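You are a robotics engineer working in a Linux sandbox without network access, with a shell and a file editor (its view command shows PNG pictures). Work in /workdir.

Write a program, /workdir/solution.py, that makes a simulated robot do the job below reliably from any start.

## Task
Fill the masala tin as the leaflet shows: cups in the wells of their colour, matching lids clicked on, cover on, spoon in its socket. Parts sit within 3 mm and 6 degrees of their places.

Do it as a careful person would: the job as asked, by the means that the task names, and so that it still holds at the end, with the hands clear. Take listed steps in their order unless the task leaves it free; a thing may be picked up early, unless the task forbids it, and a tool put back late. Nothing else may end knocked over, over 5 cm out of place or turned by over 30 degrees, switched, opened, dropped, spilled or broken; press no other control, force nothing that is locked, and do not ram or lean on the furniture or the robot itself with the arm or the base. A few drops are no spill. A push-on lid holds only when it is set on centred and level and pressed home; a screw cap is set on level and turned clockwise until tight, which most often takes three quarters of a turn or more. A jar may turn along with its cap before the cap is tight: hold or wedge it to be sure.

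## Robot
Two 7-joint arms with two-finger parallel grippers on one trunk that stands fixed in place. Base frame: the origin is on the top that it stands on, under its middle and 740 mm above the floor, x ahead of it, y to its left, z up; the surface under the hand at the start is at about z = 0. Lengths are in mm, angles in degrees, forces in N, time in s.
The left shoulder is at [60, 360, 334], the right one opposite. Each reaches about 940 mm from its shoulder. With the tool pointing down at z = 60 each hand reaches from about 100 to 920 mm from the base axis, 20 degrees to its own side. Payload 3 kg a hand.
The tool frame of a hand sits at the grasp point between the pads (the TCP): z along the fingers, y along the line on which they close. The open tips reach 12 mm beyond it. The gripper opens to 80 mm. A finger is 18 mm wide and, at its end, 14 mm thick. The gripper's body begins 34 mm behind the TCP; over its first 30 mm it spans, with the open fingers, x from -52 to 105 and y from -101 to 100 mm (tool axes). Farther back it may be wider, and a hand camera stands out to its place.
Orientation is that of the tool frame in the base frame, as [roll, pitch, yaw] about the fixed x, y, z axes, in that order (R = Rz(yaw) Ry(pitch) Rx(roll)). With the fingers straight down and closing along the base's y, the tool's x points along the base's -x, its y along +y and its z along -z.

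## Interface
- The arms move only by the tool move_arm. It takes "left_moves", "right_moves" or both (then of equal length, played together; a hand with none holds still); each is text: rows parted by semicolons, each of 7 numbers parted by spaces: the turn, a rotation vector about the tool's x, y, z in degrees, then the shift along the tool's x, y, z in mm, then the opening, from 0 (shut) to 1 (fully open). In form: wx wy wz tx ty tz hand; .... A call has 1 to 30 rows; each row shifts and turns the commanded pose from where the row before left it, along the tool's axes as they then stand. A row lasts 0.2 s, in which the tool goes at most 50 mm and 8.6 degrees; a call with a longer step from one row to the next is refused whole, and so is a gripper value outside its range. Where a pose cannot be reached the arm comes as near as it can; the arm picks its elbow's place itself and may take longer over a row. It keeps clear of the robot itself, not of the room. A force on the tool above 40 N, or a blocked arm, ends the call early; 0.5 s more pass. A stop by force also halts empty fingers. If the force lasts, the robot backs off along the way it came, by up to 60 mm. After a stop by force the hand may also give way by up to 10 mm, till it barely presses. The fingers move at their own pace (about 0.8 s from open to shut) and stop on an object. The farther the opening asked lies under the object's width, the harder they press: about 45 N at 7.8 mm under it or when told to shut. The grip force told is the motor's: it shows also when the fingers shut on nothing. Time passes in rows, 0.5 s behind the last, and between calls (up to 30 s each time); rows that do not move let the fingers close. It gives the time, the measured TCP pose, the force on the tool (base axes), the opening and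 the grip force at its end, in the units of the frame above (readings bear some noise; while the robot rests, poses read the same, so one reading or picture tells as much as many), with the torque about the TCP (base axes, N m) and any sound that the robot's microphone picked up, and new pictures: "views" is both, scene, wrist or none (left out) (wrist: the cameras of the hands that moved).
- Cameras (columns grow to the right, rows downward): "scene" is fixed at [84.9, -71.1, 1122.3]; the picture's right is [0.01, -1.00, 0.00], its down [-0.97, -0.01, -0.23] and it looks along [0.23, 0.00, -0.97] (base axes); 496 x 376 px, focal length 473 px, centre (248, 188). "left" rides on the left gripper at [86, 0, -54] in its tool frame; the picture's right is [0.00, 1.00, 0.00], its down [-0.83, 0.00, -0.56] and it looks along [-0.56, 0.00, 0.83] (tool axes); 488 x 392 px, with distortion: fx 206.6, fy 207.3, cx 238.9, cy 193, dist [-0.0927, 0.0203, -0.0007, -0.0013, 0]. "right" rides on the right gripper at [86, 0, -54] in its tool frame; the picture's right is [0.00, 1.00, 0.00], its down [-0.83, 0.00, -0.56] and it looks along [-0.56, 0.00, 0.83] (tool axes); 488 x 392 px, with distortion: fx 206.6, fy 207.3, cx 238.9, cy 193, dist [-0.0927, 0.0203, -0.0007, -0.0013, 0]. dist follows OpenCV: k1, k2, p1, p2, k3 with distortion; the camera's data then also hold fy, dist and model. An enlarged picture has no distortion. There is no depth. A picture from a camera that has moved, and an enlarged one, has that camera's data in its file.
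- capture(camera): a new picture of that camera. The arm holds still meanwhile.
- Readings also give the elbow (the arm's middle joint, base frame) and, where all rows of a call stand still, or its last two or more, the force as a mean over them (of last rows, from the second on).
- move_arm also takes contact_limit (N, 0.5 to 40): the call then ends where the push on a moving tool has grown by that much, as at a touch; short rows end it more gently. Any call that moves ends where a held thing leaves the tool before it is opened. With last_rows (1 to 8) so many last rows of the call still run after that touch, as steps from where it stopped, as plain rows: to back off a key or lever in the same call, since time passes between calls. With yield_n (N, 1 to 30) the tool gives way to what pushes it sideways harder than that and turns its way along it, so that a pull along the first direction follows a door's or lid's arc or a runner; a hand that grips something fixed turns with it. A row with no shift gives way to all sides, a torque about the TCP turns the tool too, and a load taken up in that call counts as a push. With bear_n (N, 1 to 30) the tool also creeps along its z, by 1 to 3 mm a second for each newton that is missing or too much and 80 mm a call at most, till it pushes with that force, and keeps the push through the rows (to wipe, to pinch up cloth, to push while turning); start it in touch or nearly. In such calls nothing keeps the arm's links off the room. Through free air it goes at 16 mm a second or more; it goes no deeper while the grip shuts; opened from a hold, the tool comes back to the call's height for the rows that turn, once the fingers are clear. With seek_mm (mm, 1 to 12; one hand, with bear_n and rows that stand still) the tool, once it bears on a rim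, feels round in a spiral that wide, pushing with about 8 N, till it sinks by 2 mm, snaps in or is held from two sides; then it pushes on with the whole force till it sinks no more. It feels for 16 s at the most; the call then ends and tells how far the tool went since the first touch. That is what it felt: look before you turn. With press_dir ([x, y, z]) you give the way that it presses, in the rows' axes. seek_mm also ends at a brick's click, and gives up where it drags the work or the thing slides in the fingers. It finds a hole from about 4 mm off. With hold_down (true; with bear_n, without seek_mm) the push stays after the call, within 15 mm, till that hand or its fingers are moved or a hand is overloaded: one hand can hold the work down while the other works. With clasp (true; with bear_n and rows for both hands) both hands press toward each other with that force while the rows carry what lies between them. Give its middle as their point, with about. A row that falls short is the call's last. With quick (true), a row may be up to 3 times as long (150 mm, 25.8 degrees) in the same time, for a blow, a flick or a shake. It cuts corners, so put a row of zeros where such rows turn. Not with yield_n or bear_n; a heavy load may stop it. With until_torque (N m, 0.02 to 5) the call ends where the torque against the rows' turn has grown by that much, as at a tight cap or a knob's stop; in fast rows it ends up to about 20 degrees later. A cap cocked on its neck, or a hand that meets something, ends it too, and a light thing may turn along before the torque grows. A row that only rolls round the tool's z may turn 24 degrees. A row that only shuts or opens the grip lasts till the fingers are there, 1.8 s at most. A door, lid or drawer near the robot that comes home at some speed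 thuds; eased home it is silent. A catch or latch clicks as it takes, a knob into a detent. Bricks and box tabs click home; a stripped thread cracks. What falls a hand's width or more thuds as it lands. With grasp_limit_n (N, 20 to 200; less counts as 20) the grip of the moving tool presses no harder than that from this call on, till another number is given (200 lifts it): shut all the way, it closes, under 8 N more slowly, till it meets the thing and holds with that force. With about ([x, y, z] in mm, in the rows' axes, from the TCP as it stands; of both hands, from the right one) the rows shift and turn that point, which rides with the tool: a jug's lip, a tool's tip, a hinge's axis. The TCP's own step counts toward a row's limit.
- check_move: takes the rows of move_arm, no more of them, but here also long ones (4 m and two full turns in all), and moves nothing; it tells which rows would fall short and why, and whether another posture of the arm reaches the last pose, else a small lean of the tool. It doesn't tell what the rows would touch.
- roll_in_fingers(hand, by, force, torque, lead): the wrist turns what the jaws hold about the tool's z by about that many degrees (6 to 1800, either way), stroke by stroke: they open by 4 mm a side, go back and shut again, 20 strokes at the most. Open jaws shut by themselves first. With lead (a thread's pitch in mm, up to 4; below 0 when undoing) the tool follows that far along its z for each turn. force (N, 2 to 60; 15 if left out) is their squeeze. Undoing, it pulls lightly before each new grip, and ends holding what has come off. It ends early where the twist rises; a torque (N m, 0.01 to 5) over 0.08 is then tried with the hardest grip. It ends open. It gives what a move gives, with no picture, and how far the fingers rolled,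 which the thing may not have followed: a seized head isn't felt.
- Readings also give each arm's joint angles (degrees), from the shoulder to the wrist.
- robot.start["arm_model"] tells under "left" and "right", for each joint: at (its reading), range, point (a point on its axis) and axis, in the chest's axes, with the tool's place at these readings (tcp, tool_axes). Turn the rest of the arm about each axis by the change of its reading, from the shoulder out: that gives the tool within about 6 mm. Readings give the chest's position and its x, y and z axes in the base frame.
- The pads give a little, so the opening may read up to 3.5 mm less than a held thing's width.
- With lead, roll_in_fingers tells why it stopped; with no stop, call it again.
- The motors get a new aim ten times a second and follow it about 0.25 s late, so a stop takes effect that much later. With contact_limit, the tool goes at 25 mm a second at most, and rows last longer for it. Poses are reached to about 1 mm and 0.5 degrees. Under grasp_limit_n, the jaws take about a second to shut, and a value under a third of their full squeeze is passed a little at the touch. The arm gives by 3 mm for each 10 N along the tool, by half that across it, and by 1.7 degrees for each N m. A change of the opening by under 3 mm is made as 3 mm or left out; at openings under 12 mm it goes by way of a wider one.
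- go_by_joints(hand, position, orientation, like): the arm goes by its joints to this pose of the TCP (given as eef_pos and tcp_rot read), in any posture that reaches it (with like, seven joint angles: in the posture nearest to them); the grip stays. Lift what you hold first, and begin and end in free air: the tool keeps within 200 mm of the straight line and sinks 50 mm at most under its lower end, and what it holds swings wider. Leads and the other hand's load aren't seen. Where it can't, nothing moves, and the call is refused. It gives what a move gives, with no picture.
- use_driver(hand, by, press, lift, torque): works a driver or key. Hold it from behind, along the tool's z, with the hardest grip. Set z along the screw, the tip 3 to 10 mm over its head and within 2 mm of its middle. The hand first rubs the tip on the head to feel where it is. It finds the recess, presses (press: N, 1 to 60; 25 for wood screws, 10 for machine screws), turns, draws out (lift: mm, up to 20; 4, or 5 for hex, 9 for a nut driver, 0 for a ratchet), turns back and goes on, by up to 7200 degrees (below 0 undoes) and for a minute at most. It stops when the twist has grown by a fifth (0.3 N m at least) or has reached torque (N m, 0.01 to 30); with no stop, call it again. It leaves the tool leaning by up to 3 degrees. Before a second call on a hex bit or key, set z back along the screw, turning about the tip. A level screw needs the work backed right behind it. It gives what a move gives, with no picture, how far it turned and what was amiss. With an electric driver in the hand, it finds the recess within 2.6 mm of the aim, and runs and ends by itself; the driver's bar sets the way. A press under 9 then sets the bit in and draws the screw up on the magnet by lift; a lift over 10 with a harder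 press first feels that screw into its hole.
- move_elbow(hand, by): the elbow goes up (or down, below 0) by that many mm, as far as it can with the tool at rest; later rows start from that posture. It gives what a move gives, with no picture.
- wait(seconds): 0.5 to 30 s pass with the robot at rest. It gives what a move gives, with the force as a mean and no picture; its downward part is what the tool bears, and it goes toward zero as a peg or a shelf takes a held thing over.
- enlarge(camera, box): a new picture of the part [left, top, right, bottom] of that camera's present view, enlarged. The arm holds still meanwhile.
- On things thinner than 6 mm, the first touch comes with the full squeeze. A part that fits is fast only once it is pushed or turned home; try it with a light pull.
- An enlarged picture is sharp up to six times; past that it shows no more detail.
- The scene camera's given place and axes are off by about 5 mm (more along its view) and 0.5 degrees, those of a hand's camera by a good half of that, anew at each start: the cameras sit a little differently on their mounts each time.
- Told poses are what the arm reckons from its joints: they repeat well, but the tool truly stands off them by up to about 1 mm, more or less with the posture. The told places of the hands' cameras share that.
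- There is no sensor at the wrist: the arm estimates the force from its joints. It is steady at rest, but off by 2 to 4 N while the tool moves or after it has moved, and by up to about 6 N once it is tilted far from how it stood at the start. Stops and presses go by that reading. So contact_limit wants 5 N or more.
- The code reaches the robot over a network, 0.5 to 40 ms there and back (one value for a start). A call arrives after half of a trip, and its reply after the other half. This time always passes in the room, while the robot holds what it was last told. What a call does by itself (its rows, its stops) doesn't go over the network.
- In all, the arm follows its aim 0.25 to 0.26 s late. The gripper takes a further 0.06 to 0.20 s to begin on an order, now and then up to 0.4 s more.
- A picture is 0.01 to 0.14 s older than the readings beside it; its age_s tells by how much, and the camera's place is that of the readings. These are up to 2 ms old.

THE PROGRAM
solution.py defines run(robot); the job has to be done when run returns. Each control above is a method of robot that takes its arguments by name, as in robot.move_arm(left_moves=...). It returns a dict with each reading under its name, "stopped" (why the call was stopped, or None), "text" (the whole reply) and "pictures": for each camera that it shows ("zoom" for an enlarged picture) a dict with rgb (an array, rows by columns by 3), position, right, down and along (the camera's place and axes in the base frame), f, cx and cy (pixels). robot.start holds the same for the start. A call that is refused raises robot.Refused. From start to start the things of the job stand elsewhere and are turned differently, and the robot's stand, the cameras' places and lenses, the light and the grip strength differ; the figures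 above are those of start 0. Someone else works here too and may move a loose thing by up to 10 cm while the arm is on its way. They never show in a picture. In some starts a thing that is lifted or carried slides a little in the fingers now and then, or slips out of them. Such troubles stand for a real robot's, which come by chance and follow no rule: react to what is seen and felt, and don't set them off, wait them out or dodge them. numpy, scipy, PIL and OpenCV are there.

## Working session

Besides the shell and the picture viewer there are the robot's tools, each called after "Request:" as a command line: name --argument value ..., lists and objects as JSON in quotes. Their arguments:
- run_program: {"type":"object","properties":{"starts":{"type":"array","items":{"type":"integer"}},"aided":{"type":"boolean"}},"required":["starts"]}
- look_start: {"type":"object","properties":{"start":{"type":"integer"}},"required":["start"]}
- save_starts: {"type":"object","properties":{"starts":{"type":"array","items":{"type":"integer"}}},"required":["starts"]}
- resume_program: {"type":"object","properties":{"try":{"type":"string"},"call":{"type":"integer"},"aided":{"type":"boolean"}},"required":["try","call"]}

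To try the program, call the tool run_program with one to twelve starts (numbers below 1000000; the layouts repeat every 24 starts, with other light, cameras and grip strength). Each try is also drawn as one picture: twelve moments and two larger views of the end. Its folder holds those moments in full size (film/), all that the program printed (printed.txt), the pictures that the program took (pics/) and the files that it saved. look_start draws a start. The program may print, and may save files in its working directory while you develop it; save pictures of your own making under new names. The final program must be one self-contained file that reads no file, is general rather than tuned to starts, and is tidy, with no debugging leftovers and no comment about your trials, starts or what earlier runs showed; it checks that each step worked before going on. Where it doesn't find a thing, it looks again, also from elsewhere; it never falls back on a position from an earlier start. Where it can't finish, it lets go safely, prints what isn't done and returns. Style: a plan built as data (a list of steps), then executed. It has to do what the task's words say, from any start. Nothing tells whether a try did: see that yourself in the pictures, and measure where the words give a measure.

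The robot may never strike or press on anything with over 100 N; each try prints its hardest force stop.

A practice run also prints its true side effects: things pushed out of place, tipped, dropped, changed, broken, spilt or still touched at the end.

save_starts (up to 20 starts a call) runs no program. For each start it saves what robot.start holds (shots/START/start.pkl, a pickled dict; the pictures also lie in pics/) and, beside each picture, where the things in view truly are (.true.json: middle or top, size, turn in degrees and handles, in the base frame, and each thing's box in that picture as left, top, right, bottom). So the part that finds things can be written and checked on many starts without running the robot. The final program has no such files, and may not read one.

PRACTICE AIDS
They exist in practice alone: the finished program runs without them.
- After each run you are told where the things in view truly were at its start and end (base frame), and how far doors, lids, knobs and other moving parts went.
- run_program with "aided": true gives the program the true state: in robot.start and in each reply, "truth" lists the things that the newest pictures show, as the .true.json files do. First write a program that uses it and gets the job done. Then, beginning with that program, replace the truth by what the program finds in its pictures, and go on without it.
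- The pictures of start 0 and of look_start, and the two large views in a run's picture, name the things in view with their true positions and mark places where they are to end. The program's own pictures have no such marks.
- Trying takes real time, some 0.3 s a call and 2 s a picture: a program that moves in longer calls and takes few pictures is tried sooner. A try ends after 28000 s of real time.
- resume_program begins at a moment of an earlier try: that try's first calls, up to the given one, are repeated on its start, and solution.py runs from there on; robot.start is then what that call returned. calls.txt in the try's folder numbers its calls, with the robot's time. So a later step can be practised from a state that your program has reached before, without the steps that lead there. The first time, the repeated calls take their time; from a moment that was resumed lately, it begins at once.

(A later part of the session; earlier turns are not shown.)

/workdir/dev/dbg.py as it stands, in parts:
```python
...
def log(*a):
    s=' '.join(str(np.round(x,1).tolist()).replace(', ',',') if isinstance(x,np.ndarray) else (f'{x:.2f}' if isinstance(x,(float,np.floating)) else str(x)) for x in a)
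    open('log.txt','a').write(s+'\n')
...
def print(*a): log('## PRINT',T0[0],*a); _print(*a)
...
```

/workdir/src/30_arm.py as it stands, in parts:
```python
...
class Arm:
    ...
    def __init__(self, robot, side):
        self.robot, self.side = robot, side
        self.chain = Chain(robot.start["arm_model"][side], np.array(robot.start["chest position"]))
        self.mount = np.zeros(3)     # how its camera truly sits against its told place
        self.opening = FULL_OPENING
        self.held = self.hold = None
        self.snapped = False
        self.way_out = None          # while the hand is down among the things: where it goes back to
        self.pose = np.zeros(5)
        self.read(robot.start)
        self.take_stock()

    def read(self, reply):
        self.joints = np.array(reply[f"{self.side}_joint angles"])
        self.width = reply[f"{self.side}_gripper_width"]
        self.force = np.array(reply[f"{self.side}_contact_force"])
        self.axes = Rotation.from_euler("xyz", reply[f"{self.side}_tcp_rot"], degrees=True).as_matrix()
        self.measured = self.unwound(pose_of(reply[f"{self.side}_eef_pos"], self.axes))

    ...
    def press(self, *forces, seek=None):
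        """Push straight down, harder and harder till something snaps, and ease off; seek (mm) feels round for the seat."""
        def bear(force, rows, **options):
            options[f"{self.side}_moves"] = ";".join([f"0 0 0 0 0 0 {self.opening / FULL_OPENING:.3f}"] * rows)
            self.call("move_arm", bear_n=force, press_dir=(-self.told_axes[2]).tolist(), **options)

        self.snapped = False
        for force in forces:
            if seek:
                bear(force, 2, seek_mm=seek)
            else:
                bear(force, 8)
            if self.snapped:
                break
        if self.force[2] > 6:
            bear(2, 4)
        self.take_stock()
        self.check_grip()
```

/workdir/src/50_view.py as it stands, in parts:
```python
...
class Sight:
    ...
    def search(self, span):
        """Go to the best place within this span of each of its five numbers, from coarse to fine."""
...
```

Request:
run_program --starts '[205,197,201,41]' --aided true

```text
start 205: the program ran to its end; ended at 898 s after 581 calls; force stops 0; side effects: none; picture: runs/044_start205/film.png
truly, at the start (base frame, mm): masala tin base middle [339.0, -109.0, 18.0], turned -90.0 degrees; masala cup middle [274.0, 203.0, 21.0], turned -110.0 degrees; turmeric cup middle [167.0, 177.0, 21.0], turned -65.0 degrees; chilli cup middle [555.0, 274.0, 21.0], turned -143.0 degrees; fennel cup middle [427.0, 68.0, 21.0], turned -117.0 degrees; mustard cup middle [522.0, 68.0, 21.0], turned -144.0 degrees; cumin cup middle [558.0, 189.0, 21.0], turned 137.0 degrees; coriander cup middle [343.0, 98.0, 21.0], turned -12.0 degrees; masala tin cover middle [330.0, -436.0, 43.0], turned -93.0 degrees; spice spoon middle [494.0, -60.0, 6.0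], turned -174.0 degrees; masala lid middle [125.0, -30.0, 12.0], turned -1.0 degrees; turmeric lid middle [417.0, 206.0, 12.0], turned 131.0 degrees; chilli lid middle [96.0, 70.0, 12.0], turned -24.0 degrees; fennel lid middle [157.0, -499.0, 12.0], turned 40.0 degrees; mustard lid middle [270.0, 375.0, 12.0], turned 99.0 degrees; cumin lid middle [120.0, -159.0, 12.0], turned -83.0 degrees
truly, at the end (base frame, mm): masala tin base middle [339.0, -109.0, 18.0], turned -90.0 degrees; masala cup middle [339.0, -95.0, 25.0], turned -104.0 degrees; turmeric cup middle [408.0, -95.0, 25.0], turned -4.0 degrees; chilli cup middle [373.0, -155.0, 25.0], turned -128.0 degrees; fennel cup middle [305.0, -156.0, 25.0], turned -146.0 degrees; mustard cup middle [270.0, -96.0, 25.0], turned -95.0 degrees; cumin cup middle [305.0, -35.0, 25.0], turned 152.0 degrees; coriander cup middle [373.0, -36.0, 25.0], turned -27.0 degrees; masala tin cover middle [341.0, -95.0, 59.0], turned -75.0 degrees; spice spoon middle [340.0, -226.0, 57.0], turned -90.0 degrees; masala lid middle [339.0, -95.0, 52.0], turned 0.0 degrees; turmeric lid middle [408.0, -95.0, 52.0], turned 132.0 degrees; chilli lid middle [373.0, -155.0, 52.0], turned -24.0 degrees; fennel lid middle [305.0, -156.0, 52.0], turned 86.0 degrees; mustard lid middle [270.0, -96.0, 52.0], turned 99.0 degrees; cumin lid middle [305.0, -35.0, 52.0], turned -83.0 degrees
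masala cup into its well: the masala cup slipped
fennel cup into its well: not where it was: fennel cup
mustard cup into its well: the mustard cup slipped
fennel lid onto its cup: the fennel lid slipped
The masala tin is filled and closed.

start 197: the program ran to its end; ended at 1107 s after 706 calls; force stops 1, the hardest at 40 N; side effects: none; picture: runs/044_start197/film.png
truly, at the start (base frame, mm): masala tin base middle [344.0, 97.0, 18.0], turned -90.0 degrees; masala cup middle [554.0, 447.0, 21.0], turned -94.0 degrees; turmeric cup middle [118.0, 121.0, 21.0], turned 73.0 degrees; chilli cup middle [287.0, 281.0, 21.0], turned -175.0 degrees; fennel cup middle [458.0, 480.0, 21.0], turned 112.0 degrees; mustard cup middle [463.0, 560.0, 21.0], turned 17.0 degrees; cumin cup middle [509.0, 344.0, 21.0], turned 95.0 degrees; coriander cup middle [176.0, 425.0, 21.0], turned -49.0 degrees; masala tin cover middle [429.0, -240.0, 43.0], turned -161.0 degrees; spice spoon middle [506.0, 68.0, 6.0], turned -172.0 degrees; masala lid middle [115.0, -187.0, 12.0], turned 59.0 degrees; turmeric lid middle [315.0, 434.0, 12.0], turned 158.0 degrees; chilli lid middle [72.0, 206.0, 12.0], turned -140.0 degrees; fennel lid middle [195.0, -352.0, 12.0], turned -139.0 degrees; mustard lid middle [290.0, 541.0, 12.0], turned -163.0 degrees; cumin lid middle [92.0, 11.0, 12.0], turned -23.0 degrees
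truly, at the end (base frame, mm): masala tin base middle [344.0, 97.0, 18.0], turned -90.0 degrees; masala cup middle [343.0, 112.0, 25.0], turned -90.0 degrees; turmeric cup middle [413.0, 112.0, 25.0], turned 133.0 degrees; chilli cup middle [379.0, 53.0, 25.0], turned -175.0 degrees; fennel cup middle [308.0, 52.0, 25.0], turned 54.0 degrees; mustard cup middle [275.0, 113.0, 25.0], turned 5.0 degrees; cumin cup middle [308.0, 171.0, 25.0], turned 109.0 degrees; coriander cup middle [378.0, 171.0, 25.0], turned -109.0 degrees; masala tin cover middle [344.0, 112.0, 59.0], turned -161.0 degrees; spice spoon middle [344.0, -20.0, 57.0], turned -87.0 degrees; masala lid middle [343.0, 112.0, 52.0], turned 74.0 degrees; turmeric lid middle [413.0, 112.0, 52.0], turned 173.0 degrees; chilli lid middle [379.0, 53.0, 52.0], turned -94.0 degrees; fennel lid middle [308.0, 52.0, 52.0], turned -125.0 degrees; mustard lid middle [275.0, 113.0, 52.0], turned -162.0 degrees; cumin lid middle [308.0, 171.0, 52.0], turned -38.0 degrees
mustard cup into its well: the mustard cup slipped
mustard cup into its well: the mustard cup slipped
cumin lid onto its cup: the cumin lid isn't where it was
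The masala tin is filled and closed.

start 201: the program ran to its end; ended at 973 s after 620 calls; force stops 0; side effects: none; picture: runs/044_start201/film.png
truly, at the start (base frame, mm): masala tin base middle [355.0, -235.0, 18.0], turned -90.0 degrees; masala cup middle [518.0, 1.0, 21.0], turned -86.0 degrees; turmeric cup middle [165.0, -161.0, 21.0], turned -84.0 degrees; chilli cup middle [439.0, 146.0, 21.0], turned 135.0 degrees; fennel cup middle [409.0, -28.0, 21.0], turned -62.0 degrees; mustard cup middle [105.0, 216.0, 21.0], turned -101.0 degrees; cumin cup middle [603.0, 149.0, 21.0], turned 177.0 degrees; coriander cup middle [299.0, 246.0, 21.0], turned -87.0 degrees; masala tin cover middle [478.0, -559.0, 43.0], turned 169.0 degrees; spice spoon middle [510.0, -247.0, 6.0], turned -163.0 degrees; masala lid middle [242.0, -529.0, 12.0], turned 97.0 degrees; turmeric lid middle [482.0, 235.0, 12.0], turned -117.0 degrees; chilli lid middle [260.0, 119.0, 12.0], turned 136.0 degrees; fennel lid middle [229.0, -421.0, 12.0], turned -73.0 degrees; mustard lid middle [286.0, -16.0, 12.0], turned -31.0 degrees; cumin lid middle [87.0, -171.0, 12.0], turned -113.0 degrees
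truly, at the end (base frame, mm): masala tin base middle [355.0, -235.0, 18.0], turned -90.0 degrees; masala cup middle [355.0, -220.0, 25.0], turned -85.0 degrees; turmeric cup middle [424.0, -221.0, 25.0], turned -129.0 degrees; chilli cup middle [389.0, -279.0, 25.0], turned 164.0 degrees; fennel cup middle [321.0, -281.0, 25.0], turned -77.0 degrees; mustard cup middle [287.0, -222.0, 25.0], turned -69.0 degrees; cumin cup middle [320.0, -163.0, 25.0], turned -168.0 degrees; coriander cup middle [389.0, -162.0, 25.0], turned -147.0 degrees; masala tin cover middle [356.0, -221.0, 59.0], turned 169.0 degrees; spice spoon middle [357.0, -353.0, 57.0], turned -92.0 degrees; masala lid middle [355.0, -220.0, 52.0], turned 53.0 degrees; turmeric lid middle [424.0, -221.0, 52.0], turned -118.0 degrees; chilli lid middle [389.0, -279.0, 52.0], turned 136.0 degrees; fennel lid middle [321.0, -281.0, 52.0], turned -103.0 degrees; mustard lid middle [287.0, -222.0, 52.0], turned -30.0 degrees; cumin lid middle [320.0, -163.0, 52.0], turned -113.0 degrees
mustard cup into its well: the mustard cup slipped
mustard cup into its well: the mustard cup slipped
masala lid onto its cup: the masala lid isn't where it was
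coriander lid onto its cup: the coriander lid slipped
The masala tin is filled and closed.

start 41: the program ran to its end; ended at 737 s after 536 calls; force stops 0; side effects: none; picture: runs/044_start41/film.png
truly, at the start (base frame, mm): masala tin base middle [366.0, 84.0, 18.0], turned -87.0 degrees; masala cup middle [403.0, 377.0, 21.0], turned -37.0 degrees; turmeric cup middle [226.0, 278.0, 21.0], turned 104.0 degrees; chilli cup middle [223.0, 506.0, 21.0], turned -166.0 degrees; fennel cup middle [431.0, 283.0, 21.0], turned 14.0 degrees; mustard cup middle [558.0, 229.0, 21.0], turned -131.0 degrees; cumin cup middle [544.0, 308.0, 21.0], turned 172.0 degrees; coriander cup middle [308.0, 388.0, 21.0], turned -63.0 degrees; masala tin cover middle [442.0, -250.0, 43.0], turned 7.0 degrees; spice spoon middle [539.0, 112.0, 6.0], turned -134.0 degrees; masala lid middle [184.0, -19.0, 12.0], turned -171.0 degrees; turmeric lid middle [528.0, 426.0, 12.0], turned -130.0 degrees; chilli lid middle [433.0, 453.0, 12.0], turned -92.0 degrees; fennel lid middle [248.0, -99.0, 12.0], turned -109.0 degrees; mustard lid middle [443.0, 548.0, 12.0], turned -74.0 degrees; cumin lid middle [161.0, -251.0, 12.0], turned 80.0 degrees
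truly, at the end (base frame, mm): masala tin base middle [366.0, 84.0, 18.0], turned -88.0 degrees; masala cup middle [365.0, 98.0, 25.0], turned -35.0 degrees; turmeric cup middle [434.0, 101.0, 25.0], turned -178.0 degrees; chilli cup middle [403.0, 42.0, 25.0], turned 150.0 degrees; fennel cup middle [333.0, 38.0, 25.0], turned -25.0 degrees; mustard cup middle [298.0, 96.0, 25.0], turned -83.0 degrees; cumin cup middle [328.0, 158.0, 25.0], turned 175.0 degrees; coriander cup middle [396.0, 160.0, 25.0], turned 44.0 degrees; masala tin cover middle [366.0, 99.0, 59.0], turned 10.0 degrees; spice spoon middle [371.0, -32.0, 57.0], turned -89.0 degrees; masala lid middle [365.0, 98.0, 52.0], turned -169.0 degrees; turmeric lid middle [434.0, 101.0, 52.0], turned -128.0 degrees; chilli lid middle [403.0, 42.0, 52.0], turned -90.0 degrees; fennel lid middle [333.0, 38.0, 52.0], turned -103.0 degrees; mustard lid middle [298.0, 96.0, 52.0], turned -71.0 degrees; cumin lid middle [328.0, 158.0, 52.0], turned 52.0 degrees
The masala tin is filled and closed.
```

```bash
cd /workdir; python3 - <<'E'
import glob,re
for f in sorted(glob.glob('runs/044_start*/log.txt')):
    print(f); cur=[]
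    for l in open(f):
        m=re.search(r"'bear_n': (\d+)",l)
        if m:
            a=re.findall(r'\[([-\d.,]+)\]',l); z=eval(a[0])[2]; F=eval(a[1])[2]
            cur.append(f"{m[1]}{'s' if 'seek' in l else ''}:{z}/{F}"+('*' if 'snap' in l else '')+('!!' if 'passed its limit' in l else ''))
        if l.startswith('#  lower'):
            if cur: print('  ',' '.join(cur),l.split()[2],l.split()[4])
            cur=[]
E
grep -n -B4 -A2 'passed its limit' runs/044_start197/log.txt | cut -c1-210
```

```text
runs/044_start197/log.txt
   8:35.4/6.6 2:35.5/0.9 True 1.17
   10:65.0/8.9 14:65.0/13.9 18:64.8/17.3 22:62.6/22.9* 2:62.7/1.9 True -1.16
   10:64.6/10.0 14:64.5/13.7 18:63.4/16.8* 2:63.6/1.4 True -0.51
   10:64.5/9.1 14:64.5/13.8 18:63.2/17.1* 2:63.4/3.2 True 0.67
   8:68.7/7.3 2:68.6/1.9 12s:62.3/-0.4* True 2.81
   10:65.3/9.2 14:65.3/12.9 18:65.1/17.0 22:62.8/19.3* 2:63.0/1.0 True -1.31
   10:65.6/11.4 14:64.7/14.8* 2:64.8/1.5 True 0.69
   8:69.8/3.9 12s:66.2/1.7* True 2.14
runs/044_start201/log.txt
   10:64.9/9.2 14:63.8/12.6* 2:63.9/1.5 True 0.58
   10:65.5/11.9 14:64.5/14.4* 2:64.6/2.8 True 0.90
   10:65.1/8.7 14:63.5/12.2 18:62.5/17.9* 2:62.4/1.8 True -0.90
   10:65.3/9.4 14:64.3/13.6* 2:64.5/0.2 True 0.98
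   10:65.4/7.6 14:65.3/13.6 18:64.2/17.4* 2:64.2/0.1 True 0.82
   10:64.7/11.0 14:64.7/13.4 18:63.5/18.3* 2:63.6/2.2 True 0.20
   10:65.4/10.8 14:65.3/14.0 18:65.1/17.7 22:62.2/21.2* 2:62.2/1.8 True -1.11
runs/044_start205/log.txt
   10:65.6/9.1 14:64.0/11.3* 2:64.3/-1.5 True 0.37
   10:65.7/8.1 14:64.8/12.7* 2:64.9/2.6 True 1.03
   10:64.6/9.6 14:64.7/12.8 18:62.2/17.8* 2:62.5/3.0 True -0.21
   10:64.7/9.9 14:64.6/14.3 18:62.5/17.1* 2:62.7/3.5 True -0.58
   10:64.7/9.4 14:64.6/13.9 18:62.6/16.8* 2:62.9/1.7 True -1.33
   10:65.5/8.7 14:64.2/12.4* 2:64.4/3.8 True 0.52
runs/044_start41/log.txt
   8:73.9/9.2 2:74.1/1.2 12s:69.9/5.8 False 5.80
   8:66.0/8.6 2:66.4/1.8 10:66.1/9.2 14:65.9/13.7 18:64.6/16.8* 2:65.0/1.3 True 1.32
   10:65.0/10.3 14:64.9/15.6 18:64.9/17.5 22:62.5/21.8* 2:63.0/0.9 True 0.16
   10:65.1/9.5 14:63.9/11.7* 2:64.0/1.7 True 1.24
   10:65.3/9.8 14:64.1/13.3* 2:64.1/0.4 True 0.82
   10:65.1/10.1 14:64.0/13.9* 2:64.1/2.0 True 0.62
   10:65.4/11.8 14:65.4/13.9 18:65.3/17.5 22:64.3/22.2* 2:64.3/1.0 True 0.75
   10:65.5/9.0 14:64.4/13.8* 2:64.6/3.0 True 1.35
115-    confirm tin True 0.84 0.00 by [0.5,0.5,0.0,0.1] err [-0.4  0.5  0. ] tilt 0
116-      l move 150.70 [306.6,50.7,95.9,254.1,-0.1] F [0.4,0.8,-3.5] w 48.70  
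117-      l move 153.30 [306.4,50.7,46.2,254.0,-0.1] F [-0.4,1.0,1.4] w 48.70 {'contact_limit': 8.0} 
118-      l move 154.00 [308.6,50.1,48.5,254.6,-0.1] F [-1.3,-0.1,-2.1] w 48.70  
119:      l move 155.20 [308.8,50.4,43.9,254.6,-0.1] F [0.7,0.4,-2.5] w 48.70 {'contact_limit': 8.0} ['stopped in row 4 (left hand): the force on the tool passed its limit at 40 N (the readings are from after t
120-      l move 157.30 [308.6,50.4,35.4,254.5,0.0] F [-1.7,1.7,6.6] w 48.70 {'bear_n': 8.0} 
121-      l move 158.60 [308.6,50.4,35.5,254.5,-0.1] F [-0.7,0.4,0.9] w 48.70 {'bear_n': 2} 
```

```bash
cd /workdir && grep -m1 -A2 'heard: snap' runs/044_start205/log.txt | cut -c1-150; T=$(grep -m1 -A1 'heard: snap' runs/044_start205/log.txt | tail -1 | awk '{printf "%.1f",$3}'); grep " $T s" runs/044_start205/calls.txt; cat > solution.py <<'E'
def run(robot):
    side = 'left' if robot.start['left_gripper_width'] < 16 else 'right'
    r = robot.move_arm(**{side + '_moves': ';'.join(['0 0 0 0 0 -4 0'] * 5)})
    print(side, r[side + '_eef_pos'], r[side + '_gripper_width'])
E
```

```text
      r move 561.00 [305.9,-155.3,64.0,390.0,-0.2] F [-2.6,-0.4,11.3] w 13.70 {'bear_n': 14} ['heard: snap']
      r move 562.30 [305.1,-155.6,64.3,390.1,0.0] F [-0.1,-1.0,-1.5] w 13.70 {'bear_n': 2} 
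#  lower True dz 0.37 dxy [-0.0,-0.5] snap True
329 562.3 s move_arm
```

Request:
resume_program --try "044_start205" --call 329 --aided true

```text
start 205: the program ran to its end; ended at 564 s after 1 calls; force stops 0; side effects: md lid fennel is still touched; picture: runs/045_start205/film.png
truly, at the start (base frame, mm): masala tin base middle [339.0, -109.0, 18.0], turned -90.0 degrees; masala cup middle [274.0, 203.0, 21.0], turned -110.0 degrees; turmeric cup middle [167.0, 177.0, 21.0], turned -65.0 degrees; chilli cup middle [555.0, 274.0, 21.0], turned -143.0 degrees; fennel cup middle [427.0, 68.0, 21.0], turned -117.0 degrees; mustard cup middle [522.0, 68.0, 21.0], turned -144.0 degrees; cumin cup middle [558.0, 189.0, 21.0], turned 137.0 degrees; coriander cup middle [343.0, 98.0, 21.0], turned -12.0 degrees; masala tin cover middle [330.0, -436.0, 43.0], turned -93.0 degrees; spice spoon middle [494.0, -60.0, 6.0], turned -174.0 degrees; masala lid middle [125.0, -30.0, 12.0], turned -1.0 degrees; turmeric lid middle [417.0, 206.0, 12.0], turned 131.0 degrees; chilli lid middle [96.0, 70.0, 12.0], turned -24.0 degrees; fennel lid middle [157.0, -499.0, 12.0], turned 40.0 degrees; mustard lid middle [270.0, 375.0, 12.0], turned 99.0 degrees; cumin lid middle [120.0, -159.0, 12.0], turned -83.0 degrees
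truly, at the end (base frame, mm): masala tin base middle [339.0, -109.0, 18.0], turned -90.0 degrees; masala cup middle [339.0, -95.0, 25.0], turned -105.0 degrees; turmeric cup middle [408.0, -94.0, 25.0], turned -5.0 degrees; chilli cup middle [373.0, -155.0, 25.0], turned -128.0 degrees; fennel cup middle [304.0, -156.0, 44.0], turned -146.0 degrees; mustard cup middle [269.0, -96.0, 25.0], turned -94.0 degrees; cumin cup middle [304.0, -36.0, 25.0], turned 152.0 degrees; coriander cup middle [373.0, -35.0, 25.0], turned -27.0 degrees; masala tin cover middle [330.0, -436.0, 43.0], turned -93.0 degrees; spice spoon middle [401.0, 306.0, 6.0], turned 153.0 degrees; masala lid middle [125.0, -30.0, 12.0], turned -1.0 degrees; turmeric lid middle [417.0, 206.0, 12.0], turned 131.0 degrees; chilli lid middle [96.0, 70.0, 12.0], turned -24.0 degrees; fennel lid middle [304.0, -156.0, 72.0], turned 86.0 degrees; mustard lid middle [270.0, 375.0, 12.0], turned 99.0 degrees; cumin lid middle [120.0, -159.0, 12.0], turned -83.0 degrees
right [304.5, -155.6, 83.6] 13.7
```

```bash
cd /workdir && python3 - <<'E'
p='src/30_arm.py'; s=open(p).read()
s=s.replace("        self.snapped = False\n        for force in forces:","        for force in forces:"); open(p,'w').write(s)
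E
dev/mk.sh; python3 dev/unused.py; grep -n -A18 'def press' solution.py; grep -n -A16 'def lower_in' solution.py; grep -n -B4 -A8 'ROW_SHIFT, ROW_TURN, MOST' solution.py | head -0; cp solution.py dev/solution_046.py
```

```text
unused ['run']
attrs stored only []
long [(779, 134), (1141, 134), (1586, 133), (1825, 133)]
681:    def press(self, *forces, seek=None):
682-        """Push straight down, harder and harder till something snaps, and ease off; seek (mm) feels round for the seat."""
683-        def bear(force, rows, **options):
684-            options[f"{self.side}_moves"] = ";".join([f"0 0 0 0 0 0 {self.opening / FULL_OPENING:.3f}"] * rows)
685-            self.call("move_arm", bear_n=force, press_dir=(-self.told_axes[2]).tolist(), **options)
686-
687-        for force in forces:
688-            if seek:
689-                bear(force, 2, seek_mm=seek)
690-            else:
691-                bear(force, 8)
692-            if self.snapped:
693-                break
694-        if self.force[2] > 6:
695-            bear(2, 4)
696-        self.take_stock()
697-        self.check_grip()
698-
699-# ------------------------------------------------------------------- planning
1901:    def lower_in(self, arm, goal):
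1902-        """Bring a round thing down into its seat, feeling for it if need be; tells whether it went home."""
1903-        entry, lid = KINDS[arm.held.kind].entry, arm.held.kind == "lid"
1904-        if arm.slide(raised(goal, entry + 4), shift=5, touch=TOUCH) and arm.measured[2] > goal[2] + entry + 6:
1905-            return False
1906-        arm.settle(raised(goal, entry + 4))
1907-        arm.snapped = False
1908-        arm.slide(raised(goal, -3), shift=2.5, touch=TOUCH)
1909-        for force, seek in ((TOUCH, None), (12, 5)):
1910-            if not arm.snapped and arm.measured[2] > goal[2] + 3:
1911-                arm.press(force, seek=seek)
1912-        for _ in range(2):
1913-            if lid and not arm.snapped and arm.measured[2] < goal[2] + 3:
1914-                arm.press(*CLICK_FORCES)
1915-        return arm.snapped if lid else arm.measured[2] < goal[2] + 3
1916-
1917-    def stand_in(self, arm, goal):
```

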